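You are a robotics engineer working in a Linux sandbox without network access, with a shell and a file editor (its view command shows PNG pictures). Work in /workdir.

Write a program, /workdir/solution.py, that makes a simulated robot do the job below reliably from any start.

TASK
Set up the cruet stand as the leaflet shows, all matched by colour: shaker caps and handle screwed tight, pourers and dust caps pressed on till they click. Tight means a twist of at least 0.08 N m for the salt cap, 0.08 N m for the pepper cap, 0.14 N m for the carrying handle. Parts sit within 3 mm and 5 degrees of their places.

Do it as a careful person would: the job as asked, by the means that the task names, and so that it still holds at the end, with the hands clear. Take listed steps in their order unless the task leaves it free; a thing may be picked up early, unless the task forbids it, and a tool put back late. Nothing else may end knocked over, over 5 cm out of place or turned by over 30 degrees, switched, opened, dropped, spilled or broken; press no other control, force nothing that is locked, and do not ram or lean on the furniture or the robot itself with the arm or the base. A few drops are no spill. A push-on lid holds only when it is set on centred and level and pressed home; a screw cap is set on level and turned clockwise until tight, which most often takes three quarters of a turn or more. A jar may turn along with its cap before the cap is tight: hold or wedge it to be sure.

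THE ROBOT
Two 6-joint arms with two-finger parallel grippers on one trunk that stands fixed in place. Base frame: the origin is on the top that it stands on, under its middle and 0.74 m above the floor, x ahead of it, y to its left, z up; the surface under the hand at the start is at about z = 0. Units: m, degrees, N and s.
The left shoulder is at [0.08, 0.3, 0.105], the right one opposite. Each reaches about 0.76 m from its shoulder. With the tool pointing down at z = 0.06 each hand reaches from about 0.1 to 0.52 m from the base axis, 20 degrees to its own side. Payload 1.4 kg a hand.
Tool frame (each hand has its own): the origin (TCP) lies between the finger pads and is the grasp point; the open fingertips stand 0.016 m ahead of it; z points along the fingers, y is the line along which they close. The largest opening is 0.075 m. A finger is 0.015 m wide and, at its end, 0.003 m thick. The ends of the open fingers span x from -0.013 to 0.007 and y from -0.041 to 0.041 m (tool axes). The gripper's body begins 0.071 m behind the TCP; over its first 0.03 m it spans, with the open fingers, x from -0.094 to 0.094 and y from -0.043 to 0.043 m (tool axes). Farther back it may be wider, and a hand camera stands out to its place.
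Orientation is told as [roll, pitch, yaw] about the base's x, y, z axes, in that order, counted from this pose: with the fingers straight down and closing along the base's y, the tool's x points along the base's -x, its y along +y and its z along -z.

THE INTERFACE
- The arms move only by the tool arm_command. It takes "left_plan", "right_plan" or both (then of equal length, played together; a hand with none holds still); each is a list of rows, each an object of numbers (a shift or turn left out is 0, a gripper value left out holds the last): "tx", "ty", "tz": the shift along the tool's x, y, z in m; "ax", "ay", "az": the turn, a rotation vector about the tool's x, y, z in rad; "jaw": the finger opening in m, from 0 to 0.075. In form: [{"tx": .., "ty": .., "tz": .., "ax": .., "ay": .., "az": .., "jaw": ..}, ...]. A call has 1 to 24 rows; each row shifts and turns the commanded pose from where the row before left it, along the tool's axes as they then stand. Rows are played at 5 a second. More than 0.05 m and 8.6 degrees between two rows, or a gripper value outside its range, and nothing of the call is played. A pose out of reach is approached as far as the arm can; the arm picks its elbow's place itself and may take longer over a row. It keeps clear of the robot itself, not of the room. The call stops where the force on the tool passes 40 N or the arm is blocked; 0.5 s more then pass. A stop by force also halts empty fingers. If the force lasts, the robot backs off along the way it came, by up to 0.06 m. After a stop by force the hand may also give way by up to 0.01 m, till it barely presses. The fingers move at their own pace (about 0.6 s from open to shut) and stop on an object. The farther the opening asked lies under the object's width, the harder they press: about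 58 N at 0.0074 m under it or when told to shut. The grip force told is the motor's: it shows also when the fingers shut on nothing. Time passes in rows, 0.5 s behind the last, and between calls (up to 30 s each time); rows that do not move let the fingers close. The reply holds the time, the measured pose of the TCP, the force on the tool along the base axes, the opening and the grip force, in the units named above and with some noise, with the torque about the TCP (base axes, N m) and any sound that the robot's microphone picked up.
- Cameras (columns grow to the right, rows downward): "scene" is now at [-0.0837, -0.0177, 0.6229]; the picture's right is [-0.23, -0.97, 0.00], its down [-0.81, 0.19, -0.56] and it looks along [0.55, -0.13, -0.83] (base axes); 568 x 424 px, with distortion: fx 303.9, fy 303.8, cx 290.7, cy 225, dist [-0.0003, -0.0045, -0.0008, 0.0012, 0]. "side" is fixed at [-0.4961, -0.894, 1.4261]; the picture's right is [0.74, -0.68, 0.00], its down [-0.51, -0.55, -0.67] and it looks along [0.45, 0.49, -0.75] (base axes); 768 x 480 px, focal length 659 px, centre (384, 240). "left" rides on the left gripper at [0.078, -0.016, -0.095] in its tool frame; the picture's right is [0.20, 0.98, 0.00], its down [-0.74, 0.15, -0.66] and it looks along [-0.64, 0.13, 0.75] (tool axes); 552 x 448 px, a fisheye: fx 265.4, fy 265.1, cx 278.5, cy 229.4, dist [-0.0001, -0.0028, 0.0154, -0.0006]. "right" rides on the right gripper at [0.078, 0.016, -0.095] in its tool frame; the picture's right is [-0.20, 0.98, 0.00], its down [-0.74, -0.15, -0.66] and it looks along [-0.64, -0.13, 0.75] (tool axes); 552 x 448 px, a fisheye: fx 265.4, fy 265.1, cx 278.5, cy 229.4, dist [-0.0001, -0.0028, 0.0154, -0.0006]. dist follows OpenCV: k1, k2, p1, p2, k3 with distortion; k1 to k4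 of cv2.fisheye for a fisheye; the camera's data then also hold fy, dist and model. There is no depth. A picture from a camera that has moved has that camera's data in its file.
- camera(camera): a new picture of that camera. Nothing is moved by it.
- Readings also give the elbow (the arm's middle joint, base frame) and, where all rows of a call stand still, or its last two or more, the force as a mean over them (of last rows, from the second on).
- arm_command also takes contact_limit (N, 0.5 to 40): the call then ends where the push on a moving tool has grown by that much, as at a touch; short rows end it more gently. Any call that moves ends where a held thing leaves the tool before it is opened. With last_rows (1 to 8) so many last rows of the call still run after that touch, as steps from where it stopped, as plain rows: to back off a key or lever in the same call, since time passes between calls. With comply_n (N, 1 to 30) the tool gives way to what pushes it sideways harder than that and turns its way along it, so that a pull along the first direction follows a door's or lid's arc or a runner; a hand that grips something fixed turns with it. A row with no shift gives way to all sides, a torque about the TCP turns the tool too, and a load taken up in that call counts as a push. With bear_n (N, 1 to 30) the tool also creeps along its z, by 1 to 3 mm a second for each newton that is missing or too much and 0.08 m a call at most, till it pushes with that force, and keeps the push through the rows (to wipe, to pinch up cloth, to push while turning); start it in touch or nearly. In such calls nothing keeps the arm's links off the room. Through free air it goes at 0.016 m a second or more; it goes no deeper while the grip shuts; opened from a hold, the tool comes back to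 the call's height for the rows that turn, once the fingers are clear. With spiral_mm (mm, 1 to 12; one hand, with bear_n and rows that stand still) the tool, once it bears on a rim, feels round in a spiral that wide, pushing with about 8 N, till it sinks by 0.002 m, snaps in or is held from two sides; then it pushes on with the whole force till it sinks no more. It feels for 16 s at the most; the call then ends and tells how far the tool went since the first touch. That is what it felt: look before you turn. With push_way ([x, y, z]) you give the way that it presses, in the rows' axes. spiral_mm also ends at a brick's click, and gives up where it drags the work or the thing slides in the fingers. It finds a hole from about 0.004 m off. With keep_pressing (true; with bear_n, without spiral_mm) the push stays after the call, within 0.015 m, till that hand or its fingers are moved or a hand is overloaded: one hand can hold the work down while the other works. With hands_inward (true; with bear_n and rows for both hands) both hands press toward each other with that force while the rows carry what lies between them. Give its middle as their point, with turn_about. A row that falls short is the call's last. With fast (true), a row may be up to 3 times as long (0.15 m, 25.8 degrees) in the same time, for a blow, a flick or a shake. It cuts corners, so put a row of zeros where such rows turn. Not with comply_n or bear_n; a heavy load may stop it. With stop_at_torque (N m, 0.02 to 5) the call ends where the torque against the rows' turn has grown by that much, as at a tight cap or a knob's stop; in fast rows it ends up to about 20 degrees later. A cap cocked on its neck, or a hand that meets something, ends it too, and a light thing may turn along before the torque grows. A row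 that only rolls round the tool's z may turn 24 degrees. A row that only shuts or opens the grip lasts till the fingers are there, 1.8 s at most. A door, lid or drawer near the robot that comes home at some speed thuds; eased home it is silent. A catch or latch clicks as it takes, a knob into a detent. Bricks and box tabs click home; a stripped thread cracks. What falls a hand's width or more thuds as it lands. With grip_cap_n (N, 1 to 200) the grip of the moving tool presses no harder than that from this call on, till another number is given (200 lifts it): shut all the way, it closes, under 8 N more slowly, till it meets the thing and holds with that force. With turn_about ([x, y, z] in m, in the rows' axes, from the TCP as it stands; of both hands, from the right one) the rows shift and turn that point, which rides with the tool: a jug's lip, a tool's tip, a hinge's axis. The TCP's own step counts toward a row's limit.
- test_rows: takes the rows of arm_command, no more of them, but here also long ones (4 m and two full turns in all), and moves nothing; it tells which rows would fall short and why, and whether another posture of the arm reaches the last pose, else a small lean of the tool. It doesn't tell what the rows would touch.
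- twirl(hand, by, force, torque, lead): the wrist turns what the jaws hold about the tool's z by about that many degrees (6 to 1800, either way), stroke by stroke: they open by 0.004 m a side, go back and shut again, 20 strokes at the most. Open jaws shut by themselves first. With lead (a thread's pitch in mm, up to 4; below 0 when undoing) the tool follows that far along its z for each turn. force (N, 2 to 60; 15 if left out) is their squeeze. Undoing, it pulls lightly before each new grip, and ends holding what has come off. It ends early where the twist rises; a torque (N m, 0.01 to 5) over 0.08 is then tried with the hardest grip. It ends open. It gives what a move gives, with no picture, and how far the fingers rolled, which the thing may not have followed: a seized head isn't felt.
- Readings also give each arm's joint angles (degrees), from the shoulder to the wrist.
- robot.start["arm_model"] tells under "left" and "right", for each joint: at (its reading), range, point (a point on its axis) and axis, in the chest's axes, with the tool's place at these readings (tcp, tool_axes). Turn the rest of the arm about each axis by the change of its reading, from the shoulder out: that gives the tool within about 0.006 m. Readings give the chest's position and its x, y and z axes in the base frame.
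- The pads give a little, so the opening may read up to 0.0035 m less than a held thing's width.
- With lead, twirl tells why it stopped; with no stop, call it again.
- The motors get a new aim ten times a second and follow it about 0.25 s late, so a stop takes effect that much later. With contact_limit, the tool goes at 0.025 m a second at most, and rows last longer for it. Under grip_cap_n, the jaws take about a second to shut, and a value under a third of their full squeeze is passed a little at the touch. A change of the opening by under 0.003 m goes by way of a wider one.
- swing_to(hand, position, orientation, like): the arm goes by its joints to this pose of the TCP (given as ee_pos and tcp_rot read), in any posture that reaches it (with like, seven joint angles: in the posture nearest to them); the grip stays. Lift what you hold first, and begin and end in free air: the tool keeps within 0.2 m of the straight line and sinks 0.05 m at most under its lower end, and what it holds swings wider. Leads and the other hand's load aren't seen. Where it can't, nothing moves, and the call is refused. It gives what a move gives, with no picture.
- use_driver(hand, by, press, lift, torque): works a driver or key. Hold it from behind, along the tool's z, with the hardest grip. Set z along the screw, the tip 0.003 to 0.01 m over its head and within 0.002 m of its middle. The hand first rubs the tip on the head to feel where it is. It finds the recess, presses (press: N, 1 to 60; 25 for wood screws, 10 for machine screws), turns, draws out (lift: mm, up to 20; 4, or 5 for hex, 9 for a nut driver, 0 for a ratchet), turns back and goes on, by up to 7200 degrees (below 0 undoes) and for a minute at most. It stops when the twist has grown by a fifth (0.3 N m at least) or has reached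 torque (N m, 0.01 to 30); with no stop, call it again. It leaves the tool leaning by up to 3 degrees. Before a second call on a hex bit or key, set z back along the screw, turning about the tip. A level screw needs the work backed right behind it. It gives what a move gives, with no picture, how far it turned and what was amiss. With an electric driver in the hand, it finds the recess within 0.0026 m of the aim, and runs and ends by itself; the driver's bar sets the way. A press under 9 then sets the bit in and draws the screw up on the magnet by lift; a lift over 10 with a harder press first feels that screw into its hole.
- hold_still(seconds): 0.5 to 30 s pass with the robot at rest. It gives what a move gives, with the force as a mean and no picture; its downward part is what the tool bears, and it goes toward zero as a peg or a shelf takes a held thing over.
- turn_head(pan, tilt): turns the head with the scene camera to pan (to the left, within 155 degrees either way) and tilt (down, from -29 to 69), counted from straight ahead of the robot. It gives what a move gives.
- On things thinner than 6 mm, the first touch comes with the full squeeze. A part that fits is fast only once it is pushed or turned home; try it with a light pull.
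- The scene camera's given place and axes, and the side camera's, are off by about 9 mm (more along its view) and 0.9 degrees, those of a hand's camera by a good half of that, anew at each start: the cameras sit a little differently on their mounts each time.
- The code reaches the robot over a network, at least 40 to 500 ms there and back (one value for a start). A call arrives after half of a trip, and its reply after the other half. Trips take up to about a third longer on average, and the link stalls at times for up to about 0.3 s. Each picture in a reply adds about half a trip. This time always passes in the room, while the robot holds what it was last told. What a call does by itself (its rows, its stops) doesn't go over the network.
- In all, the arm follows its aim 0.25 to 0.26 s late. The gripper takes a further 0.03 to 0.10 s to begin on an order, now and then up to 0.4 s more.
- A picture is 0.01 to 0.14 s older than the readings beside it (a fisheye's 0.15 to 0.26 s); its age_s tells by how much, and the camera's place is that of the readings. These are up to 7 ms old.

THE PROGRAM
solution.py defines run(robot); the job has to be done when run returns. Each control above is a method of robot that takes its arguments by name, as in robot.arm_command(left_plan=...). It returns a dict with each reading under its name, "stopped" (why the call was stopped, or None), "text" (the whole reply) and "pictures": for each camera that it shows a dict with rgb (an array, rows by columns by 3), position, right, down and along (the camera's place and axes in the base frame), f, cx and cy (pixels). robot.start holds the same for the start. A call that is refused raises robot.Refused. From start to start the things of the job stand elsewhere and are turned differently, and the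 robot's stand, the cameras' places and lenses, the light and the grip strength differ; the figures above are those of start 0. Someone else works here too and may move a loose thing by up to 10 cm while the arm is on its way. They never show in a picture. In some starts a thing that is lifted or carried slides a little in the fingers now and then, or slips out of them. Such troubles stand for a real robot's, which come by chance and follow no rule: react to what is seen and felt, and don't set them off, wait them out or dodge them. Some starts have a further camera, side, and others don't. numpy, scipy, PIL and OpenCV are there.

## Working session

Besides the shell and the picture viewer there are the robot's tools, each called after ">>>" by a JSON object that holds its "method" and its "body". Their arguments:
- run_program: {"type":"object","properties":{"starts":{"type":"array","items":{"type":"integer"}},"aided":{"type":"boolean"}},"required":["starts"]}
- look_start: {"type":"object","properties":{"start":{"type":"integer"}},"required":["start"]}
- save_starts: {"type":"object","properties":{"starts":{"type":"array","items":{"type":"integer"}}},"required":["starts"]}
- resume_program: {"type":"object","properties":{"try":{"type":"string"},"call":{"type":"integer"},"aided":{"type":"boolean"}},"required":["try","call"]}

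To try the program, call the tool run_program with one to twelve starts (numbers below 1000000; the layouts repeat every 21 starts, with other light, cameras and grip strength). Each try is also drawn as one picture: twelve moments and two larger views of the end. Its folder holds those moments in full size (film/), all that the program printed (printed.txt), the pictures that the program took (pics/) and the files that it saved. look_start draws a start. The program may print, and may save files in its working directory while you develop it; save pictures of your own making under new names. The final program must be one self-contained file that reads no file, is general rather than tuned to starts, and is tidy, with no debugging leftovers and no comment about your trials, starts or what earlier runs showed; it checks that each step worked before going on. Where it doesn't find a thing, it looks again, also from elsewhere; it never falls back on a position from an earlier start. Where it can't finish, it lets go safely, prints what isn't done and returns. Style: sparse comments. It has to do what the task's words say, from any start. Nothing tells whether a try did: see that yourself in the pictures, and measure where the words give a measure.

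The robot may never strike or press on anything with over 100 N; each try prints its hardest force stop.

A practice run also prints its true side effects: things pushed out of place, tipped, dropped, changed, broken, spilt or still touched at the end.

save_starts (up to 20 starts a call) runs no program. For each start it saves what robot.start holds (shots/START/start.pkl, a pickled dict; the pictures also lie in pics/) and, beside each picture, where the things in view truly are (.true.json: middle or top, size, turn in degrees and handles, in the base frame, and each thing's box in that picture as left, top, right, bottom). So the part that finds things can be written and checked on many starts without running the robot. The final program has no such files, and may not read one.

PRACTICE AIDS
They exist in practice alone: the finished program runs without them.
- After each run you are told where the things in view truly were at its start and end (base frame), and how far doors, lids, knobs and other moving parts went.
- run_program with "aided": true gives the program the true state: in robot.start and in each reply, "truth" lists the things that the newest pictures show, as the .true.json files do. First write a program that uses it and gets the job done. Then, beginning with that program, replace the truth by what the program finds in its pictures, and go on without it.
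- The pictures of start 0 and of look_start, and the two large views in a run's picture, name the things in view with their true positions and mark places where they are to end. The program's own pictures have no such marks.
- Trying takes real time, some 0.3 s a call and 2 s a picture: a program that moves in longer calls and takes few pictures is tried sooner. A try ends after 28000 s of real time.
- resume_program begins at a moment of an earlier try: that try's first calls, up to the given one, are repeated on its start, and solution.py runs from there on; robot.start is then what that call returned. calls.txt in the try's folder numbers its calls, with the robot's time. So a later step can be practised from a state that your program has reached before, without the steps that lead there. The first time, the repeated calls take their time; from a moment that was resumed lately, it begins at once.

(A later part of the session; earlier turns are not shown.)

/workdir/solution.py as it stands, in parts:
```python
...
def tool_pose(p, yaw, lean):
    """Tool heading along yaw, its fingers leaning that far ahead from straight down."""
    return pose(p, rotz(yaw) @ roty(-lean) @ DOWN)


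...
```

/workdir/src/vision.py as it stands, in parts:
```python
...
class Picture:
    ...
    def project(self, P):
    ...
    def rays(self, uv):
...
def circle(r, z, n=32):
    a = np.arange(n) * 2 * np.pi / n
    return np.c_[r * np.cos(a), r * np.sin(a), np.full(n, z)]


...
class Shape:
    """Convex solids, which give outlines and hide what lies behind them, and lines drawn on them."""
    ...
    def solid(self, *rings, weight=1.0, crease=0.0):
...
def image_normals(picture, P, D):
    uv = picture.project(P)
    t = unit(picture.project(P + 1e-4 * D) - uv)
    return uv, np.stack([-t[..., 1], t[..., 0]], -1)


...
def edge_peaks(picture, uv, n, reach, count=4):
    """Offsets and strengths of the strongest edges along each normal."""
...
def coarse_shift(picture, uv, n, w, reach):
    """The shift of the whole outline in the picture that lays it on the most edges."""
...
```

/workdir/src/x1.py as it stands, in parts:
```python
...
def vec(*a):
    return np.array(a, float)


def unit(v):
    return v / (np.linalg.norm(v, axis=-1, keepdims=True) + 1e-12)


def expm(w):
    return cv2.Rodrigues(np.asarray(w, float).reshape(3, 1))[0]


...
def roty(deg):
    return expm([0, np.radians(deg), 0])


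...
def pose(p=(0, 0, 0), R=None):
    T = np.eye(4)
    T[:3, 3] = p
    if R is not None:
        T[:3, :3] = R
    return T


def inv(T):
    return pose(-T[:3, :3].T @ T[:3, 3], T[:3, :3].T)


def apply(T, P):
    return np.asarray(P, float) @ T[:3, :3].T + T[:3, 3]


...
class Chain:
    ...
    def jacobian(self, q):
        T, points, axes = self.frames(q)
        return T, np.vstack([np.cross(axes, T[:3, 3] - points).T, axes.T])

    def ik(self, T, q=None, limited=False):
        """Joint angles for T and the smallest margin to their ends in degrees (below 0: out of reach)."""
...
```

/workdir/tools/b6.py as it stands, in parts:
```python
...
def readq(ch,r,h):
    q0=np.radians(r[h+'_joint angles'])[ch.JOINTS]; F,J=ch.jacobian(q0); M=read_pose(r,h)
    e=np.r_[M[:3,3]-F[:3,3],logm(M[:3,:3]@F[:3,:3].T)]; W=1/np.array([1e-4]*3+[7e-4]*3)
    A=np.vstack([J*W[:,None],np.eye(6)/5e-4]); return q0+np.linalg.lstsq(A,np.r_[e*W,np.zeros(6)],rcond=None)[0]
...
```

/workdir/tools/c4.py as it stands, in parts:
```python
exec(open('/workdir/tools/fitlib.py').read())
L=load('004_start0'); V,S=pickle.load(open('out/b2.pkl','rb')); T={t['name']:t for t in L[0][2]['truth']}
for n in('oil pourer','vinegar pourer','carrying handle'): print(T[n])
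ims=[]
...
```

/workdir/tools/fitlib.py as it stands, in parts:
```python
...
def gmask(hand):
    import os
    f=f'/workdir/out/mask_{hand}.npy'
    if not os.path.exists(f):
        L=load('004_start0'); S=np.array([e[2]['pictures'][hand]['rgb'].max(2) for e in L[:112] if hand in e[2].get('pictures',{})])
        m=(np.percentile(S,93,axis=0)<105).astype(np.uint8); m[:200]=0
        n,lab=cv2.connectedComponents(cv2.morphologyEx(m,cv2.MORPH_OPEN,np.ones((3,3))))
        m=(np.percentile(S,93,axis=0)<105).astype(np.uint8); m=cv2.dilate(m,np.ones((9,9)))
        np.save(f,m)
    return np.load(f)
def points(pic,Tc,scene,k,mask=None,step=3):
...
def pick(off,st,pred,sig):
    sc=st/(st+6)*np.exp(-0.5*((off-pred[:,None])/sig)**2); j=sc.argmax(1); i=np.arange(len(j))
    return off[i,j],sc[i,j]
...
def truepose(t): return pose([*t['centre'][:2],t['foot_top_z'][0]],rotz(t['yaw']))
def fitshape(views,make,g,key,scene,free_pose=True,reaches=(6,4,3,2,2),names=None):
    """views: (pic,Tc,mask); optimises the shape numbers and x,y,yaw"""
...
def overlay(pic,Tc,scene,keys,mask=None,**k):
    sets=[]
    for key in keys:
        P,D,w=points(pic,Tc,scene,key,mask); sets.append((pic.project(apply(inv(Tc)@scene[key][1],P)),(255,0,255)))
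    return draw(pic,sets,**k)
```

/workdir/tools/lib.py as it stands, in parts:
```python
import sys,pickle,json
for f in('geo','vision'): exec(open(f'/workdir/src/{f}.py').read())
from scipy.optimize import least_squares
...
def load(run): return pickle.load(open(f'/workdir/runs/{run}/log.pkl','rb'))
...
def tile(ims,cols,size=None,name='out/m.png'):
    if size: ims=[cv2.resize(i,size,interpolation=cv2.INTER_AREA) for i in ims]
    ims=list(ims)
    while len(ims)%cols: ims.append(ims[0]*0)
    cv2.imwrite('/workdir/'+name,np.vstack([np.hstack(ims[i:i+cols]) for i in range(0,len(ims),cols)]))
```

View /workdir/out/m.png

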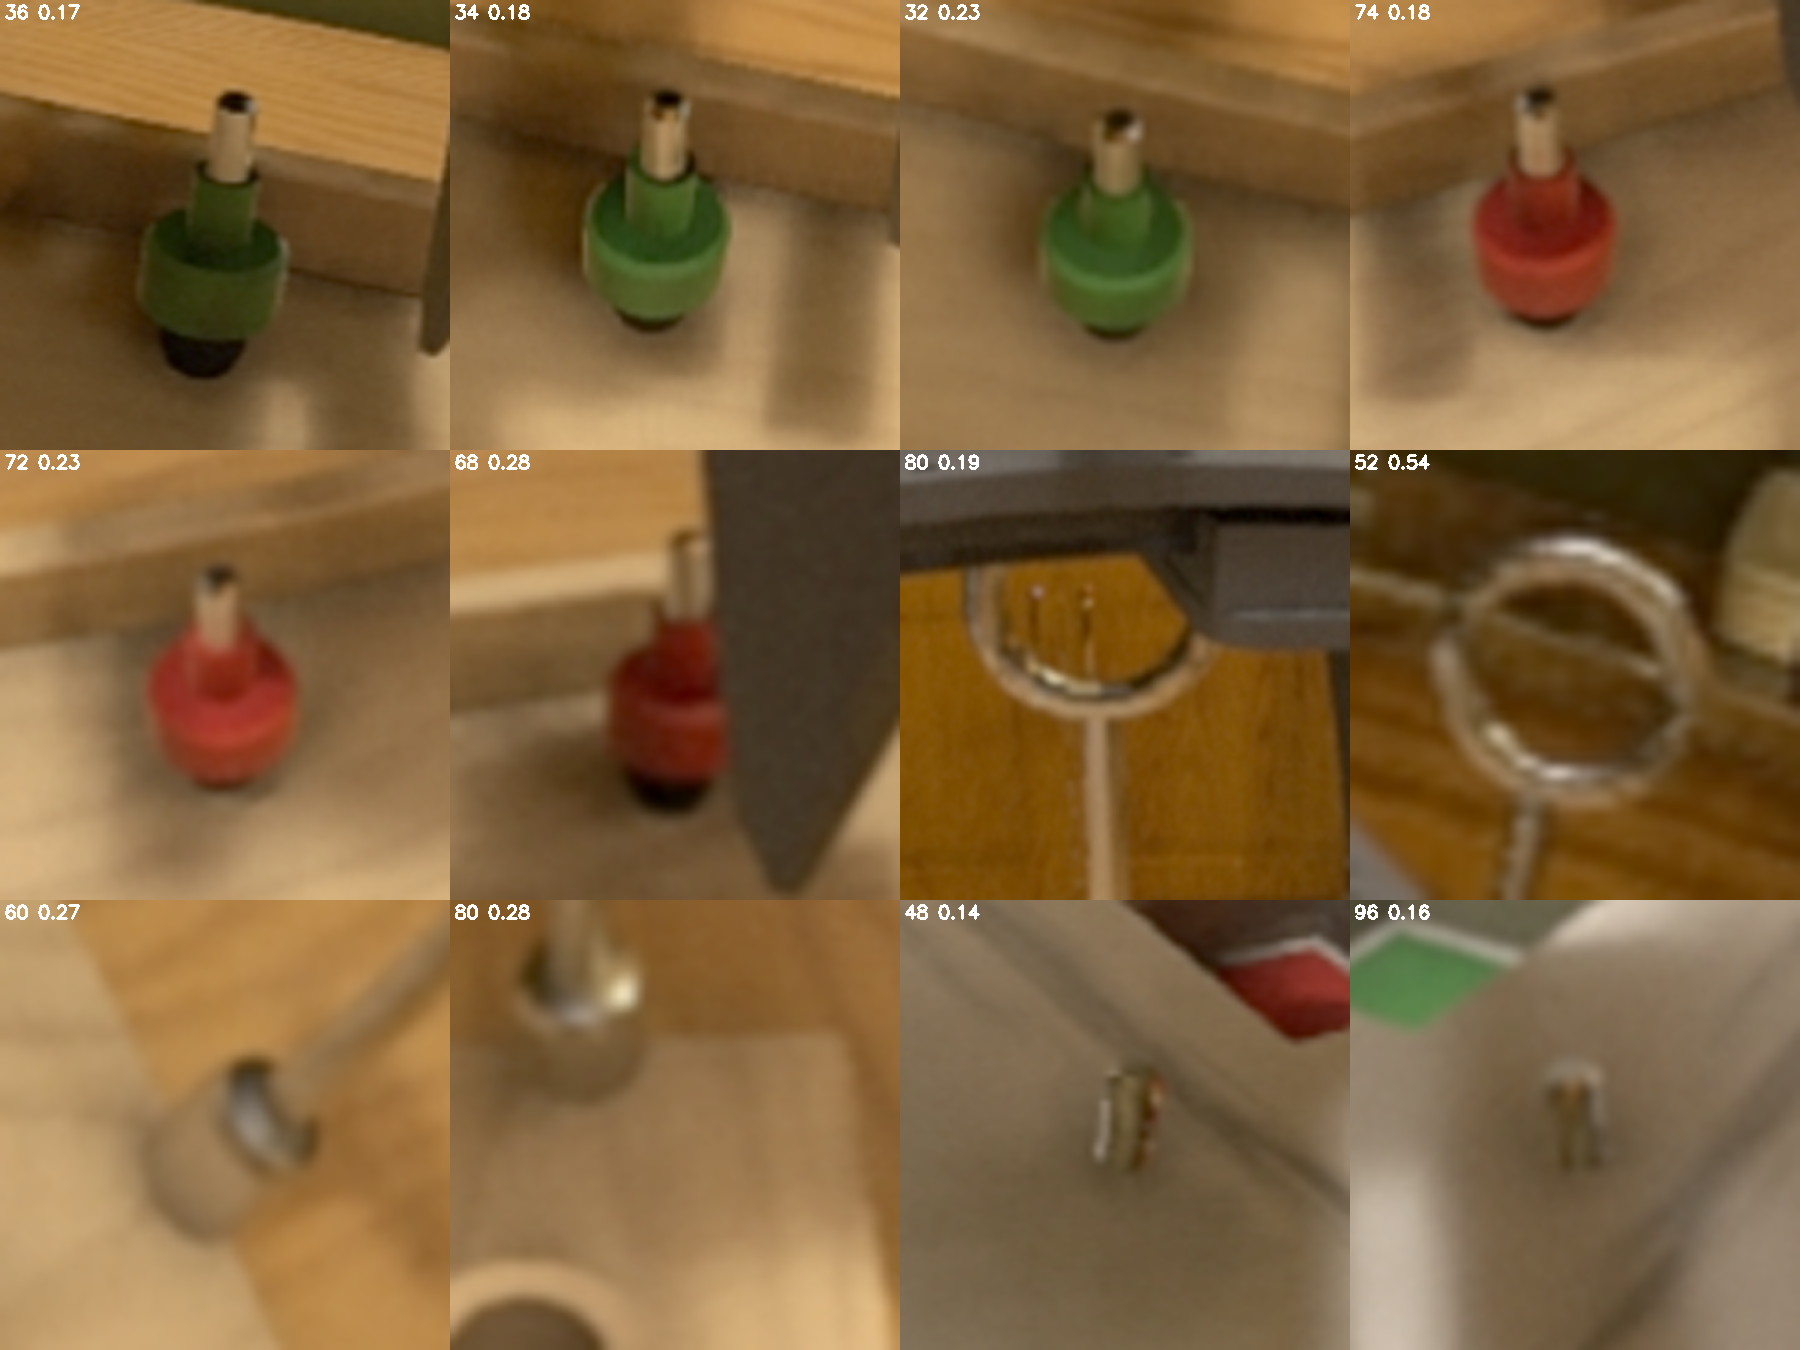

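```bash
cd /workdir && cat > tools/c5.py <<'EOF'
exec(open('/workdir/tools/fitlib.py').read())
L=load('004_start0'); V,S=pickle.load(open('out/b2.pkl','rb')); T={t['name']:t for t in L[0][2]['truth']}
def pourer(g):
    r0,r1,h1,rf,h2,rc,h3,rs,h4=g
    s=Shape().solid(circle(r0,0),circle(r1,h1)).solid(circle(rf,h1),circle(rf,h2),crease=.6).solid(circle(rc,h2),circle(rc,h3),crease=.5).solid(circle(rs,h3),circle(rs,h4),weight=.7)
    return s
def handle(g):
    rf,hf,rr,zc,R,rt=g
    s=Shape().solid(circle(rf,0),circle(rf,hf),crease=.5).solid(circle(rr,hf,16),circle(rr,zc-R,16))
    n0=len(s.edges); ring=[apply(pose((0,0,zc),roty(a))@pose((0,0,R),roty(90)),circle(rt,0,12)) for a in np.arange(25)*15]
    for a,b in zip(ring,ring[1:]): s.solid(a,b)
    E=s.edges; d=unit(E[:,3:6]-E[:,:3]); m=(E[:,3:6]+E[:,:3])/2-vec(0,0,zc); tang=unit(np.cross(m,[0,1,0]))
    s.edges=E[(np.arange(len(E))<n0)|(np.abs(np.sum(d*tang,1))>.8)]
    return s
def vs(ids): return [(Picture(L[i][2]['pictures'][V[i][1]]),V[i][0],gmask(V[i][1])) for i in ids if i in V]
def refit(views,scene,key):
    out=[]
    for pic,Tc,m in views:
        P,D,w=points(pic,Tc,scene,key,m,2); To=scene[key][1]
        if len(P)<30: continue
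        M=inv(Tc)@To; uv,n=image_normals(pic,apply(M,P),D@M[:3,:3].T); s=coarse_shift(pic,uv,n,w,10)
        a,b=pic.rays(uv.mean(0)),pic.rays(uv.mean(0)+s); Tc=Tc@pose(R=expm(np.cross(b,a)))
        out.append((pic,Tc,m))
    return out
def shiftfit(views,scene,key):
    out=[]
    for pic,Tc,m in views:
        for reach in(3,2):
            P,D,w=points(pic,Tc,scene,key,m,2); M=inv(Tc)@scene[key][1]; uv,n=image_normals(pic,apply(M,P),D@M[:3,:3].T); off,st=edge_peaks(pic,uv,n,reach); x=np.zeros(2)
            for sig in(1.5,1,.7,.7):
                o,c=pick(off,st,n@x,sig); x=np.linalg.solve(n.T@(n*c[:,None])+np.eye(2)*.1,n.T@(c*o))
            a,b=pic.rays(uv.mean(0)),pic.rays(uv.mean(0)+x); Tc=Tc@pose(R=expm(np.cross(b,a)))
        out.append((pic,Tc,m))
    return out
ims=[]
def show(views,scene,key,rad,zc):
    for pic,Tc,m in views:
        Pc=apply(inv(Tc)@scene[key][1],vec(0,0,zc)); uv=pic.project(Pc); r=rad/np.linalg.norm(Pc)*265
        ims.append(cv2.resize(overlay(pic,Tc,scene,[key],m,scale=5,box=(uv[0]-r,uv[1]-r,uv[0]+r,uv[1]+r)),(450,450)))
g=np.array([6.5,8.5,14,13,27,5.6,41,3.8,54])/1000
for key,ids in(('oil pourer',(36,34,32,30,28,24,26,44,46,48)),('vinegar pourer',(74,72,68,70,66,92,94))):
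    scene={key:(pourer(g),truepose(T[key]))}; v=refit(vs(ids),scene,key)
    for it in range(3):
        v=shiftfit(v,scene,key); g=fitshape(v,pourer,g,key,scene,False,(3,2,2))
    show(v[:3],scene,key,.04,.027)
g=np.array([10,18,3.7,176,23,3])/1000; key='carrying handle'
scene={key:(handle(g),truepose(T[key]))}; v=refit(vs((80,52,60,54,56,58,62,76,78)),scene,key)
for it in range(3):
    v=shiftfit(v,scene,key); g=fitshape(v,handle,g,key,scene,False,(3,2,2))
show(v[:6],scene,key,.11,.1)
tile(ims,4)
EOF
python tools/c5.py
```

```text
oil pourer [ 6.24 10.82 14.54 12.99 25.97  5.55 40.93  3.62 53.55] at [484. 285.  12.] yaw -79.0 rms 0.39 q 0.44 n 872
oil pourer [ 6.15 11.33 14.55 12.98 25.94  5.57 40.89  3.65 53.5 ] at [484. 285.  12.] yaw -79.0 rms 0.37 q 0.46 n 877
oil pourer [ 6.13 11.36 14.52 12.98 25.92  5.6  41.07  3.63 53.53] at [484. 285.  12.] yaw -79.0 rms 0.37 q 0.45 n 878
vinegar pourer [ 4.68 12.52 14.39 12.69 25.13  5.59 41.32  3.45 53.64] at [ 484. -353.   12.] yaw -62.0 rms 0.40 q 0.37 n 568
vinegar pourer [ 4.67 12.46 14.22 12.58 24.99  5.64 41.08  3.23 53.96] at [ 484. -353.   12.] yaw -62.0 rms 0.40 q 0.39 n 580
vinegar pourer [ 4.73 12.32 14.13 12.58 25.07  5.65 41.25  3.1  53.99] at [ 484. -353.   12.] yaw -62.0 rms 0.40 q 0.39 n 578
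carrying handle [  9.37  17.95   3.79 175.97  22.84   2.1 ] at [ 244. -463.   12.] yaw -2.0 rms 0.43 q 0.32 n 1158
carrying handle [  9.17  18.42   3.78 176.11  22.97   2.18] at [ 244. -463.   12.] yaw -2.0 rms 0.44 q 0.32 n 1150
carrying handle [  9.05  18.62   3.78 176.17  22.93   2.13] at [ 244. -463.   12.] yaw -2.0 rms 0.42 q 0.33 n 1141
```

View /workdir/out/m.png

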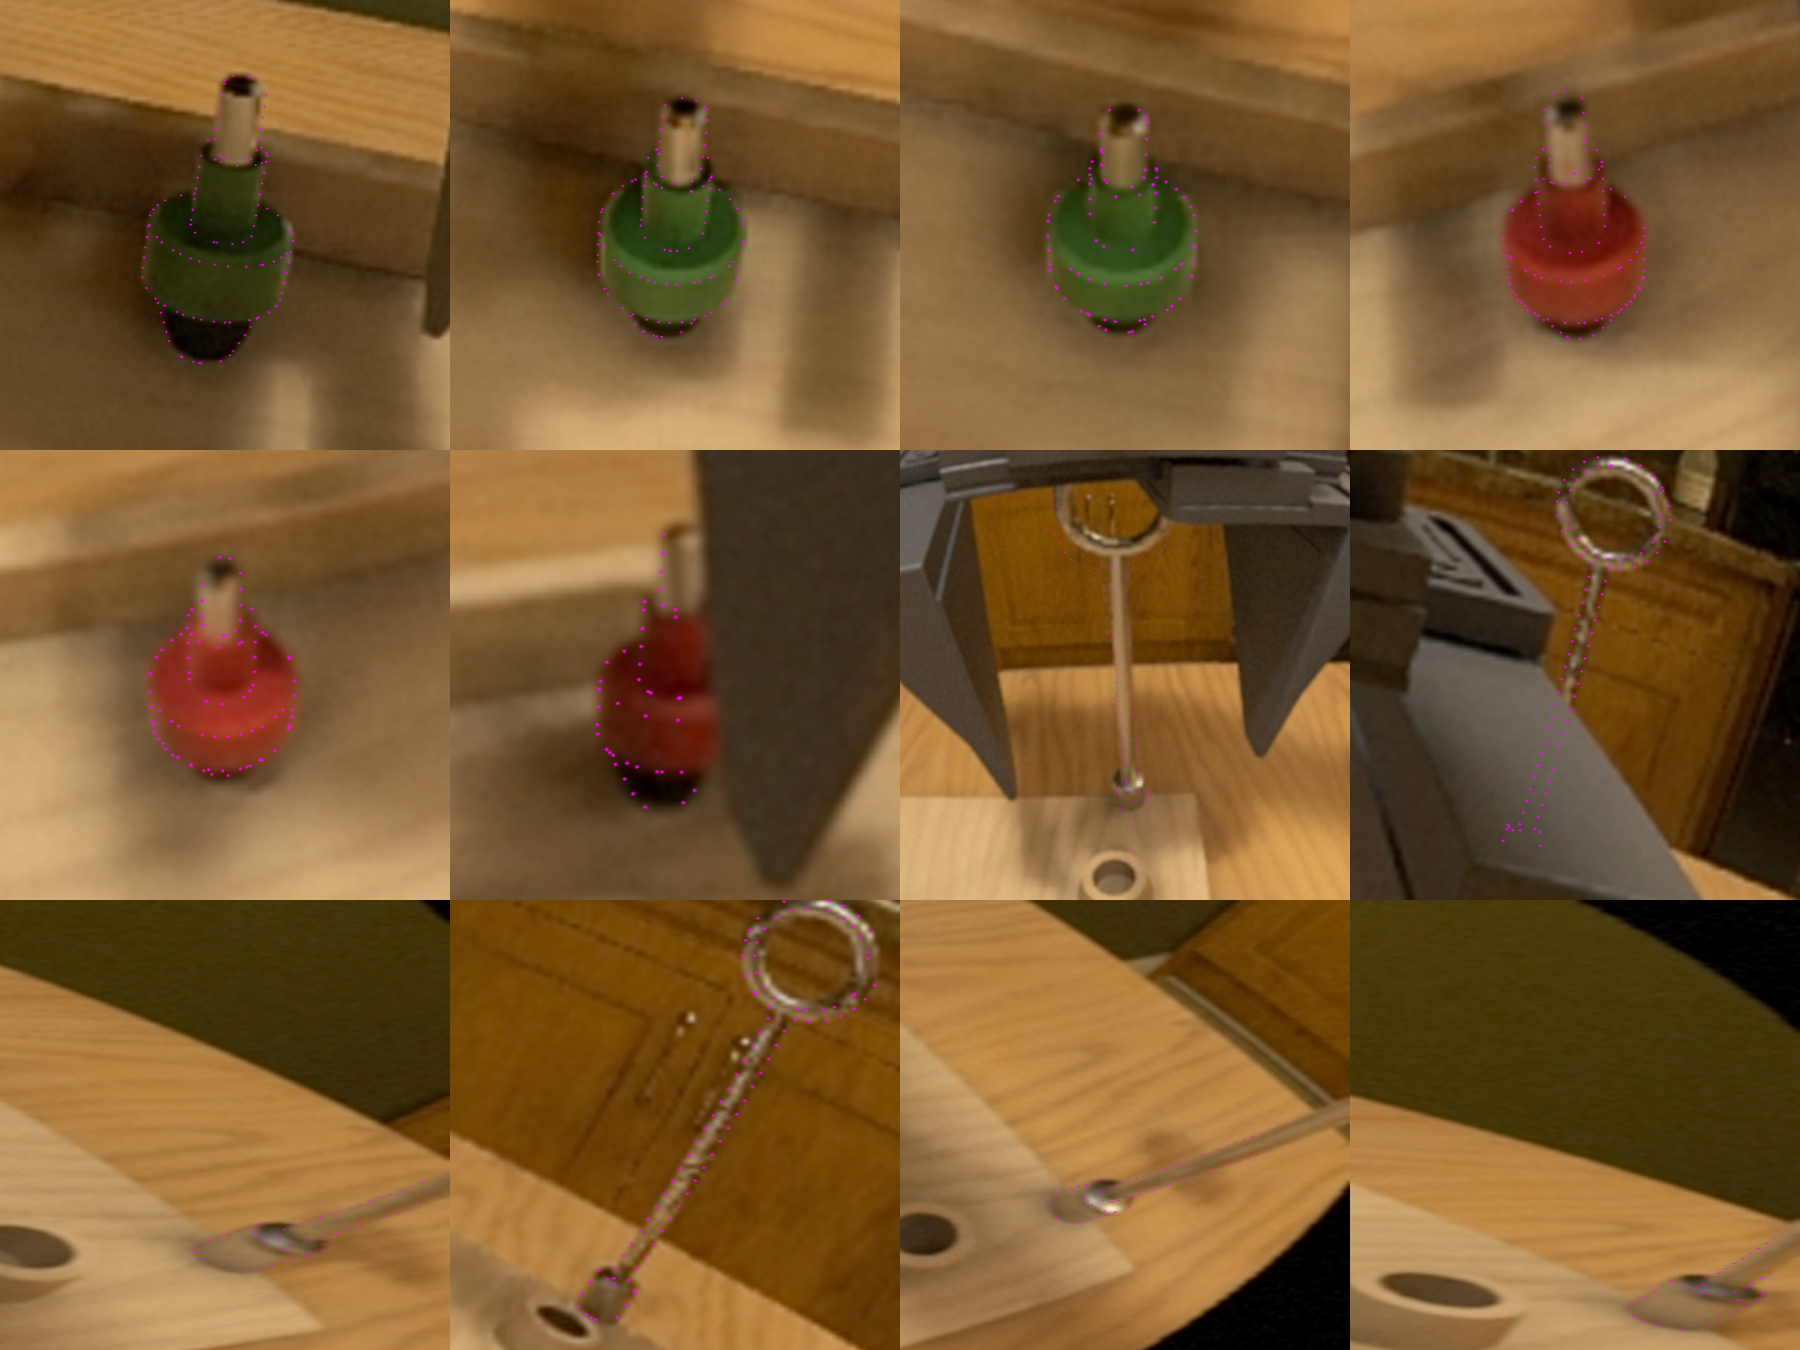

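```bash
cd /workdir
cat > tools/c6.py <<'EOF'
exec(open('/workdir/tools/b6.py').read().split("if __name__")[0])
for run in('005_start0','005_start1'):
    L=load(run); st=L[0][2]; h='right'
    ch=Chain(st['arm_model'][h],pose(st['chest position'],np.array(st['chest axes']).T)); E=[];Tq=[]
    for e in L:
        if e[0]=='arm_command' and h+'_mean force' in e[2]:
            q=readq(ch,e[2],h); qc=ch.ik(e[3][h],q)[0]; J=ch.jacobian(q)[1]
            E.append(qc-q); Tq.append(J.T@np.r_[e[2][h+'_mean force'],e[2][h+'_torque']])
    E,Tq=np.array(E),np.array(Tq); print(run,len(E))
    for j in range(6):
        A=np.c_[E[:,j],np.ones(len(E))]; c=np.linalg.lstsq(A,Tq[:,j],rcond=None)[0]; print(j+1,'K %.1f c %.2f res %.3f'%(*c,np.std(A@c-Tq[:,j])),'range deg',np.degrees([E[:,j].min(),E[:,j].max()]))
for s in(0,1,2,3):
  st=pickle.load(open(f'shots/{s}/start.pkl','rb'))
  for h in('left','right'):
    m=st['arm_model'][h]; P=np.array(m['point']); A=np.array(m['axis']); R=np.array(m['tool_axes']).T
    t=np.linalg.lstsq(np.c_[A[5],-A[6]],P[6]-P[5],rcond=None)[0]; W=P[5]+A[5]*t[0]
    print(P[0],np.linalg.norm((P[1]-P[0])[:2]).round(4),np.linalg.norm(P[3]-P[1]).round(4),np.linalg.norm(P[4]-P[3]).round(4),np.linalg.norm(W-P[4]).round(4),(R.T@(m['tcp']-W)*1000).round(1),st['chest position'],st['chest axes'])
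print(np.array([pickle.load(open(f'shots/{s}/start.pkl','rb'))['chest position'] for s in range(40)]).std(0))
EOF
python tools/c6.py
```

```text
005_start0 131
1 K -43.7 c 0.02 res 0.136 range deg [-0.566  0.528]
2 K -47.1 c 0.05 res 0.405 range deg [-1.479  1.23 ]
3 K -60.1 c -0.12 res 0.609 range deg [-1.251  0.956]
4 K 1.2 c -0.05 res 0.439 range deg [-1.066  0.939]
5 K 8.4 c -0.01 res 0.068 range deg [-1.068  0.915]
6 K -8.9 c 0.00 res 0.038 range deg [-0.887  0.963]
005_start1 131
1 K -41.3 c 0.02 res 0.114 range deg [-0.491  0.568]
2 K -50.0 c 0.11 res 0.383 range deg [-1.591  1.21 ]
3 K -67.9 c -0.04 res 0.534 range deg [-1.356  0.883]
4 K 7.7 c 0.05 res 0.431 range deg [-0.987  0.948]
5 K 7.2 c -0.00 res 0.063 range deg [-1.016  0.975]
6 K -8.9 c 0.00 res 0.032 range deg [-1.016  1.117]
[ 0.06   0.3   -0.041] 0.02 0.2641 0.2522 0.074 [ 44.    0.  166.3] [-0.0002, 0.0001, 0.105] [[1.0, 0.0, 0.0], [0.0, 1.0, 0.0], [0.0, 0.0, 1.0]]
[ 0.06  -0.3   -0.041] 0.02 0.264 0.2523 0.074 [ 44.    0.1 166.3] [-0.0002, 0.0001, 0.105] [[1.0, 0.0, 0.0], [0.0, 1.0, 0.0], [0.0, 0.0, 1.0]]
[ 0.06   0.3   -0.041] 0.02 0.264 0.2522 0.074 [ 43.9  -0.  166.2] [0.0, -0.0, 0.1049] [[1.0, 0.0, 0.0], [0.0, 1.0, 0.0], [0.0, 0.0, 1.0]]
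[ 0.06  -0.3   -0.041] 0.02 0.264 0.2523 0.074 [ 44.    0.1 166.3] [0.0, -0.0, 0.1049] [[1.0, 0.0, 0.0], [0.0, 1.0, 0.0], [0.0, 0.0, 1.0]]
[ 0.06   0.3   -0.041] 0.02 0.264 0.2523 0.074 [ 44.   -0.  166.3] [0.0002, 0.0, 0.105] [[1.0, 0.0, 0.0], [0.0, 1.0, 0.0], [0.0, 0.0, 1.0]]
[ 0.06  -0.3   -0.041] 0.02 0.2641 0.2523 0.0739 [ 44.   -0.  166.3] [0.0002, 0.0, 0.105] [[1.0, 0.0, 0.0], [0.0, 1.0, 0.0], [0.0, 0.0, 1.0]]
[ 0.06   0.3   -0.041] 0.02 0.264 0.2522 0.074 [ 44.    0.  166.3] [0.0002, 0.0001, 0.105] [[1.0, 0.0, 0.0], [0.0, 1.0, 0.0], [0.0, 0.0, 1.0]]
[ 0.06  -0.3   -0.041] 0.02 0.264 0.2523 0.074 [ 44.    0.  166.3] [0.0002, 0.0001, 0.105] [[1.0, 0.0, 0.0], [0.0, 1.0, 0.0], [0.0, 0.0, 1.0]]
[0. 0. 0.]
```

```bash
cd /workdir && mkdir -p old && cp src/geo.py old/geo_v1.py && cp src/vision.py old/vision_v1.py && sed -i "s#for f in('geo','vision'): exec(open(f'/workdir/src/{f}.py').read())#for f in('geo','vision'): exec(open(f'/workdir/old/{f}_v1.py').read())#" tools/lib.py && cat > src/geo.py <<'EOF'
import cv2
import numpy as np
from scipy.spatial import ConvexHull

DOWN = np.diag([-1.0, 1.0, -1.0])
UP = np.array([0.0, 0.0, 1.0])
norm = np.linalg.norm


# ---- Geometry

def vec(*a):
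    return np.array(a, float)


def unit(v):
    return v / (norm(v, axis=-1, keepdims=True) + 1e-12)


def wrap(a, period=360.0):
    return (a + period / 2) % period - period / 2


def expm(w):
    return cv2.Rodrigues(np.asarray(w, float).reshape(3, 1))[0]


def logm(R):
    v = vec(R[2, 1] - R[1, 2], R[0, 2] - R[2, 0], R[1, 0] - R[0, 1]) / 2
    s, c = norm(v), (np.trace(R) - 1) / 2
    if s < 1e-6 and c < 0:
        return cv2.Rodrigues(np.array(R))[0].ravel()
    return v * (np.arctan2(s, c) / s if s > 1e-9 else 1.0)


def turn(axis, rad):
    R = np.zeros(np.shape(rad) + (3, 3))
    i, j = (axis + 1) % 3, (axis + 2) % 3
    R[..., axis, axis] = 1
    R[..., i, i] = R[..., j, j] = np.cos(rad)
    R[..., j, i], R[..., i, j] = np.sin(rad), -np.sin(rad)
    return R


def rotx(deg):
    return turn(0, np.radians(deg))


def roty(deg):
    return turn(1, np.radians(deg))


def rotz(deg):
    return turn(2, np.radians(deg))


def pose(p=(0, 0, 0), R=np.eye(3)):
    T = np.zeros(np.broadcast_shapes(np.shape(p)[:-1], np.shape(R)[:-2]) + (4, 4))
    T[..., :3, :3], T[..., :3, 3], T[..., 3, 3] = R, p, 1
    return T


def twist(x):
    return pose(x[:3], expm(x[3:6]))


def inv(T):
    R = np.swapaxes(T[..., :3, :3], -1, -2)
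    return pose(-(R @ T[..., :3, 3:])[..., 0], R)


def apply(T, P):
    moved = np.asarray(P, float) @ np.swapaxes(T[..., :3, :3], -1, -2)
    return moved + (T[..., None, :3, 3] if np.ndim(P) > 1 else T[..., :3, 3])


def raised(T, dz):
    return pose(np.multiply.outer(dz, UP)) @ T


def between(A, B, s):
    return pose(A[:3, 3] + s * (B[:3, 3] - A[:3, 3]), A[:3, :3] @ expm(s * logm(A[:3, :3].T @ B[:3, :3])))


def gap(A, B):
    """Distance in m and angle in degrees between two poses."""
    return norm(A[:3, 3] - B[:3, 3]), np.degrees(norm(logm(A[:3, :3].T @ B[:3, :3])))


def tilt_of(T):
    return np.degrees(np.arccos(np.clip(T[..., 2, 2], -1, 1)))


def yaw_of(T):
    return np.degrees(np.arctan2(T[..., 1, 0] - T[..., 0, 1], T[..., 0, 0] + T[..., 1, 1]))


def square_up(M):
    u, _, v = np.linalg.svd(M)
    return u @ v


def tool_pose(p, yaw, lean):
    """Tool heading along yaw, its fingers leaning that far ahead from straight down."""
    return pose(p, rotz(yaw) @ roty(-np.asarray(lean)) @ DOWN)


class Chain:
    """Kinematics of one arm; all methods also take stacks of postures or poses."""

    AXES = (2, 1, 1, 1, 0, 2)

    def __init__(self, model, chest):
        real = [0, 1, 3, 4, 5, 6]
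        points, axes = apply(chest, np.array(model['point'])[real]), np.array(model['axis'])[real] @ chest[:3, :3].T
        tool = chest @ pose(model['tcp'], square_up(np.array(model['tool_axes']).T))
        wrist = points[4] + axes[4] * (axes[4] @ (points[5] - points[4]))
        self.foot = vec(*points[0, :2], points[1, 2])
        self.offset = norm(points[1] - self.foot)
        self.lengths = norm(np.diff([*points[1:4], wrist], axis=0), axis=1)
        self.steps = [self.foot, vec(self.offset, 0, 0), *np.outer(self.lengths, UP), np.zeros(3)]
        self.tip = -apply(inv(tool), wrist)
        self.limits = np.zeros((2, 6))
        q = self.ik(tool)[0]
        signs = np.sign(np.sum(self.frames(q)[2] * axes, 1))
        self.limits = np.sort(q + signs * np.radians(np.array(model['range']).T - model['at'])[:, real], 0)

    def frames(self, q):
        R, p, points, axes = np.eye(3), np.zeros(q.shape[:-1] + (3,)), [], []
        for k, axis in enumerate(self.AXES):
            p = p + R @ self.steps[k]
            R = R @ turn(axis, q[..., k])
            points.append(p)
            axes.append(R[..., axis])
        return pose(p + R @ self.tip, R), np.stack(points, -2), np.stack(axes, -2)

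    def fk(self, q):
        return self.frames(q)[0]

    def jacobian(self, q, at):
        _, points, axes = self.frames(q)
        return np.vstack([np.cross(axes, at - points).T, axes.T])

    def margin(self, q):
        return np.degrees(np.minimum(q - self.limits[0], self.limits[1] - q).min(-1))

    def ik(self, T):
        """Joint angles for T and their least margin in degrees, which is below 0 out of reach."""
        upper, fore, last = self.lengths
        w = T[..., :3, 3] - T[..., :3, :3] @ self.tip - self.foot
        pan = np.arctan2(w[..., 1], w[..., 0])
        M = turn(2, -pan) @ T[..., :3, :3]
        pitch = np.arctan2(M[..., 0, 2], M[..., 2, 2]) % (2 * np.pi)
        r, z = np.hypot(w[..., 0], w[..., 1]) - self.offset - last * np.sin(pitch), w[..., 2] - last * np.cos(pitch)
        elbow = np.arccos(np.clip((r * r + z * z - upper ** 2 - fore ** 2) / (2 * upper * fore), -1, 1))
        shoulder = np.arctan2(r, z) - np.arctan2(fore * np.sin(elbow), upper + fore * np.cos(elbow))
        side, roll = -np.arcsin(np.clip(M[..., 1, 2], -1, 1)), np.arctan2(M[..., 1, 0], M[..., 1, 1])
        q = np.stack([pan, shoulder, elbow, pitch - shoulder - elbow, side, roll], -1)
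        return q, self.margin(q)
EOF
cat > src/x2.py <<'EOF'
import pickle
LOG=[]
def read_pose(r,h):
    a=r[h+'_tcp_rot']; return pose(r[h+'_ee_pos'],rotz(a[2])@roty(a[1])@rotx(a[0])@DOWN)
def torpy(T):
    R=T[:3,:3]@DOWN
    return [float(np.degrees(a)) for a in (np.arctan2(R[2,1],R[2,2]),-np.arcsin(R[2,0]),np.arctan2(R[1,0],R[0,0]))]
class A:
    def __init__(s,robot,h):
        s.robot=robot;s.h=h;st=robot.start
        s.ch=Chain(st['arm_model'][h],pose(np.round(st['chest position'],3),np.array(st['chest axes']).T)); s.tag=''
    def took(s,r):
        s.r=r; s.T=read_pose(r,s.h); s.q=s.ch.ik(s.T)[0]; s.qc=s.ch.ik(s.cmd)[0]
        LOG.append(dict(tag=s.tag,h=s.h,q=s.q,qc=s.qc,F=r.get(s.h+'_mean force',r[s.h+'_wrist_force']),M=r[s.h+'_torque'],stop=r['stopped'],t=r['time_s'],goal=getattr(s,'goal',None)))
    def swing(s,T):
        s.cmd=T; s.took(s.robot.swing_to(hand=s.h,position=[float(v) for v in T[:3,3]],orientation=torpy(T)))
    def play(s,Ts,jaw=None,**k):
        rows=[]
        for T in Ts:
            E=inv(s.cmd)@T; rows.append(dict(zip(('tx','ty','tz','ax','ay','az'),map(float,np.r_[E[:3,3],logm(E[:3,:3])])))); s.cmd=T
            if jaw is not None: rows[-1]['jaw']=jaw
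        s.took(s.robot.arm_command(**{s.h+'_plan':rows},**k))
    def playq(s,qs,**k): s.play([s.ch.fk(q) for q in qs],**k)
EOF
cat src/geo.py src/x2.py - > solution.py <<'EOF'
def run(robot):
    rng=np.random.default_rng(0)
    a=A(robot,'left'); K=np.radians([.35,1.0,.7,.6,.65,.6]); S=vec(1,1,1,1,1,1)
    a.swing(tool_pose((.36,.22,.17),-10,40))
    q0=a.qc.copy()
    for name,back,n1,n2 in(('b0.8_2_1',.8,2,1),('b0.8_3_3',.8,3,3),('b0.5_2_1',.5,2,1),('b1.2_2_4',1.2,2,4)):
        for i in range(14):
            g=q0+np.radians(rng.uniform(-.25,.25,6)); a.tag=name; a.goal=g
            qb=g-S*(K+np.radians(back)); qf=g+S*K
            a.playq([qb]*n1+[qb+(qf-qb)*(j+1)/n2 for j in range(n2)])
        a.tag='rest'; a.playq([a.q]*2)
    for i in range(40):
        a.tag='step'; d=np.radians(rng.choice([-1,1],6)*rng.uniform(0.05,0.7,6)); a.goal=a.q+d
        d=np.where(np.abs(a.goal-q0)>0.02,-np.sign(a.goal-q0)*np.abs(d),d); a.goal=a.q+d
        a.playq([a.goal+np.sign(d)*K])
    for lean in(10,35):
        a.tag='go'; T=tool_pose((.33,.29,.06),0,lean); a.swing(T); a.play([T]*4,jaw=0.0)
        for z in list(np.arange(.005,.07,.005))+list(np.arange(.06,-.001,-.01)):
            a.tag=f'press{lean}'; a.play([raised(T,-z)]*3)
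            if a.r['stopped']: print(a.r['text'][-300:]); break
        a.tag='go'; a.swing(raised(T,.02))
    print(a.r['text'])
    pickle.dump(LOG,open('log.pkl','wb'))
EOF
python - <<'EOF'
exec(open('/workdir/src/geo.py').read())
import pickle
np.set_printoptions(suppress=True,precision=2,linewidth=200)
st=pickle.load(open('/workdir/shots/0/start.pkl','rb'))
for h in('left','right'):
    c=Chain(st['arm_model'][h],pose(st['chest position'],np.array(st['chest axes']).T)); print(c.foot,c.offset,c.lengths*1000,c.tip*1000,np.degrees(c.limits))
    q=np.random.uniform(c.limits[0],c.limits[1],(5,6))*.6; T=c.fk(q); print(np.degrees(c.ik(T)[0]-q))
EOF
```

```text
[0.06 0.3  0.1 ] 0.020000999975001245 [264.08 252.17  74.05] [ 44.     0.01 166.29] [[-172.99  -87.98  -11.78  -74.23  -88.   -118.  ]
 [ 148.01  118.02  161.22  101.77   88.    118.  ]]
[[-180.     22.65   12.66  292.55  -43.73 -180.  ]
 [   0.     -0.      0.     -0.     -0.     -0.  ]
 [   0.     -0.      0.      0.      0.     -0.  ]
 [   0.     -0.     -0.      0.      0.      0.  ]
 [   0.     -4.13    8.45   -4.32    0.      0.  ]]
[ 0.06 -0.3   0.1 ] 0.020000999975001245 [264.01 252.3   74.04] [ 43.97   0.07 166.27] [[-148.01  -88.01  -11.76  -74.22  -87.99 -118.01]
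 [ 172.99  117.99  161.24  101.78   88.01  117.99]]
[[ 0.  0.  0.  0.  0.  0.]
 [ 0. -0.  0. -0.  0.  0.]
 [ 0. -0.  0. -0.  0.  0.]
 [ 0. -0.  0.  0. -0.  0.]
 [-0.  0. -0.  0. -0.  0.]]
```

>>> {"method": "run_program", "body": {"starts": [0,1], "aided": true}}

```text
start 0: the program crashed; ended at 66 s after 49 calls; force stops 0; side effects: none; picture: runs/007_start0/film.png
truly, at the start (base frame, m): oil cruet middle [0.49, 0.109, 0.071], turned 72.0 degrees; vinegar cruet middle [0.438, -0.201, 0.071], turned 30.0 degrees; salt shaker middle [0.361, 0.124, 0.047], turned -57.0 degrees; pepper shaker middle [0.396, -0.271, 0.047], turned 63.0 degrees; oil pourer middle [0.484, 0.285, 0.039], turned -79.0 degrees; oil dust cap middle [0.313, 0.208, 0.023], turned 167.0 degrees; vinegar pourer middle [0.484, -0.353, 0.039], turned -62.0 degrees; vinegar dust cap middle [0.324, -0.286, 0.023], turned 16.0 degrees; salt cap middle [0.225, 0.16, 0.02], turned -128.0 degrees; pepper cap middle [0.244, -0.252, 0.02], turned -33.0 degrees; carrying handle middle [0.244, -0.463, 0.113], turned -2.0 degrees; cruet base middle [0.407, -0.038, 0.032], turned -90.0 degrees; cruet board middle [0.367, -0.038, 0.019], turned -90.0 degrees; red striped towel middle [0.355, 0.582, 0.019], its own corners [[0.329, 0.669, 0.013], [0.264, 0.549, 0.001], [0.342, 0.473, 0.002], [0.528, 0.622, 0.002]], 31% lying open; cruet leaflet middle [0.661, -0.004, 0.133], turned -91.0 degrees
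truly, at the end (base frame, m): oil cruet middle [0.49, 0.109, 0.071], turned 72.0 degrees; vinegar cruet middle [0.438, -0.201, 0.071], turned 30.0 degrees; salt shaker middle [0.361, 0.124, 0.047], turned -57.0 degrees; pepper shaker middle [0.396, -0.271, 0.047], turned 63.0 degrees; oil pourer middle [0.484, 0.285, 0.039], turned -79.0 degrees; oil dust cap middle [0.313, 0.208, 0.023], turned 167.0 degrees; vinegar pourer middle [0.484, -0.353, 0.039], turned -62.0 degrees; vinegar dust cap middle [0.324, -0.286, 0.023], turned 16.0 degrees; salt cap middle [0.225, 0.16, 0.02], turned -128.0 degrees; pepper cap middle [0.244, -0.252, 0.02], turned -33.0 degrees; carrying handle middle [0.244, -0.463, 0.113], turned -2.0 degrees; cruet base middle [0.407, -0.038, 0.032], turned -90.0 degrees; cruet board middle [0.367, -0.038, 0.019], turned -90.0 degrees; cruet leaflet middle [0.661, -0.004, 0.133], turned -91.0 degrees; red striped towel middle [0.355, 0.582, 0.019], its own corners [[0.329, 0.669, 0.013], [0.264, 0.549, 0.001], [0.342, 0.473, 0.002], [0.528, 0.622, 0.002]], 31% lying open
Traceback (most recent call last):
  File "solution.py", line 192, in run
    a.playq([qb]*n1+[qb+(qf-qb)*(j+1)/n2 for j in range(n2)])
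    ~~~~~~~^^^^^^^^^^^^^^^^^^^^^^^^^^^^^^^^^^^^^^^^^^^^^^^^^^
  File "solution.py", line 182, in playq
    def playq(s,qs,**k): s.play([s.ch.fk(q) for q in qs],**k)
                         ~~~~~~^^^^^^^^^^^^^^^^^^^^^^^^^^^^^^
  File "solution.py", line 181, in play
    s.took(s.robot.arm_command(**{s.h+'_plan':rows},**k))
           ~~~~~~~~~~~~~~~~~~~^^^^^^^^^^^^^^^^^^^^^^^^^^
Refused: row 1 steps farther than a row can; nothing moved

start 1: the program crashed; ended at 70 s after 49 calls; force stops 0; side effects: none; picture: runs/007_start1/film.png
truly, at the start (base frame, m): oil cruet middle [0.483, 0.202, 0.071], turned 119.0 degrees; vinegar cruet middle [0.406, -0.176, 0.071], turned -86.0 degrees; salt shaker middle [0.387, 0.241, 0.047], turned -164.0 degrees; pepper shaker middle [0.343, -0.202, 0.047], turned -177.0 degrees; oil pourer middle [0.473, 0.316, 0.039], turned 88.0 degrees; oil dust cap middle [0.292, 0.317, 0.023], turned -115.0 degrees; vinegar pourer middle [0.468, -0.302, 0.039], turned -3.0 degrees; vinegar dust cap middle [0.294, -0.295, 0.023], turned 83.0 degrees; salt cap middle [0.243, 0.221, 0.02], turned 9.0 degrees; pepper cap middle [0.262, -0.227, 0.02], turned 23.0 degrees; carrying handle middle [0.25, -0.378, 0.113], turned -55.0 degrees; cruet base middle [0.407, 0.012, 0.032], turned -90.0 degrees; cruet board middle [0.367, 0.012, 0.019], turned -90.0 degrees; cruet leaflet middle [0.653, 0.06, 0.133], turned -88.0 degrees; red striped towel middle [0.355, 0.632, 0.019], its own corners [[0.329, 0.719, 0.013], [0.264, 0.599, 0.001], [0.342, 0.523, 0.002], [0.528, 0.672, 0.002]], 31% lying open
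truly, at the end (base frame, m): oil cruet middle [0.483, 0.202, 0.071], turned 119.0 degrees; vinegar cruet middle [0.406, -0.176, 0.071], turned -86.0 degrees; salt shaker middle [0.387, 0.241, 0.047], turned -164.0 degrees; pepper shaker middle [0.343, -0.202, 0.047], turned -177.0 degrees; oil pourer middle [0.473, 0.316, 0.039], turned 88.0 degrees; oil dust cap middle [0.292, 0.317, 0.023], turned -115.0 degrees; vinegar pourer middle [0.468, -0.302, 0.039], turned -3.0 degrees; vinegar dust cap middle [0.294, -0.295, 0.023], turned 83.0 degrees; salt cap middle [0.243, 0.221, 0.02], turned 9.0 degrees; pepper cap middle [0.262, -0.227, 0.02], turned 23.0 degrees; carrying handle middle [0.25, -0.378, 0.113], turned -55.0 degrees; cruet base middle [0.407, 0.012, 0.032], turned -90.0 degrees; cruet board middle [0.367, 0.012, 0.019], turned -90.0 degrees; cruet leaflet middle [0.653, 0.06, 0.133], turned -88.0 degrees; red striped towel middle [0.355, 0.632, 0.019], its own corners [[0.329, 0.719, 0.013], [0.264, 0.599, 0.001], [0.342, 0.523, 0.002], [0.528, 0.672, 0.002]], 31% lying open
Traceback (most recent call last):
  File "solution.py", line 192, in run
    a.playq([qb]*n1+[qb+(qf-qb)*(j+1)/n2 for j in range(n2)])
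    ~~~~~~~^^^^^^^^^^^^^^^^^^^^^^^^^^^^^^^^^^^^^^^^^^^^^^^^^^
  File "solution.py", line 182, in playq
    def playq(s,qs,**k): s.play([s.ch.fk(q) for q in qs],**k)
                         ~~~~~~^^^^^^^^^^^^^^^^^^^^^^^^^^^^^^
  File "solution.py", line 181, in play
    s.took(s.robot.arm_command(**{s.h+'_plan':rows},**k))
           ~~~~~~~~~~~~~~~~~~~^^^^^^^^^^^^^^^^^^^^^^^^^^
Refused: row 1 steps farther than a row can; nothing moved
```

```bash
cd /workdir && python - <<'EOF'
s=open('src/geo.py').read()
s=s.replace("""model['at'])[:, real], 0)
""","""model['at'])[:, real], 0)
        self.limits[0, 2] = np.radians(20)
""")
open('src/geo.py','w').write(s)
s=open('src/x2.py').read()
s=s.replace("""        for T in Ts:
            E=""","""        full=[];c=s.cmd
        for T in Ts:
            d,a=gap(c,T); n=int(max(d/.049,a/8.5))+1; full+=[between(c,T,(i+1)/n) for i in range(n)]; c=T
        for T in full:
            E=""")
open('src/x2.py','w').write(s)
t=open('solution.py').read(); t=t[t.index('def run(robot)'):].replace("S=vec(1,1,1,1,1,1)","S=vec(1,1,1,-1,1,1)")
open('solution.py','w').write(open('src/geo.py').read()+s+t)
EOF
cat > tools/d1.py <<'EOF'
import sys,pickle
exec(open('/workdir/src/geo.py').read())
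np.set_printoptions(suppress=True,precision=2,linewidth=220)
st=pickle.load(open('/workdir/shots/0/start.pkl','rb')); ch=Chain(st['arm_model']['left'],pose(st['chest position']))
for run in sys.argv[1:]:
    L=pickle.load(open(f'/workdir/runs/{run}/log.pkl','rb'))
    for tag in dict.fromkeys(e['tag'] for e in L):
        D=[e for e in L if e['tag']==tag]
        if tag[0]=='b' or tag=='step':
            E=np.degrees([e['q']-e['goal'] for e in D[1:]]); P=np.array([(ch.fk(e['q'])-ch.fk(e['goal']))[:3,3]*1000 for e in D[1:]])
            print(tag,'mean',E.mean(0),'std',E.std(0),'pos',P.mean(0),P.std(0),'dt %.2f'%np.diff([e['t'] for e in D]).mean())
        if tag[0]=='p' and run==sys.argv[1]:
            for e in D:
                T=ch.fk(e['q']); J=ch.jacobian(e['q'],T[:3,3]); print(tag,(T[:3,3]*1000).round(1),'lag',np.degrees(e['qc']-e['q']),'F',np.array(e['F']),'M',np.array(e['M']),'JtF',J.T@np.r_[e['F'],0,0,0],e['stop'])
EOF
```

```text
(no output)
```

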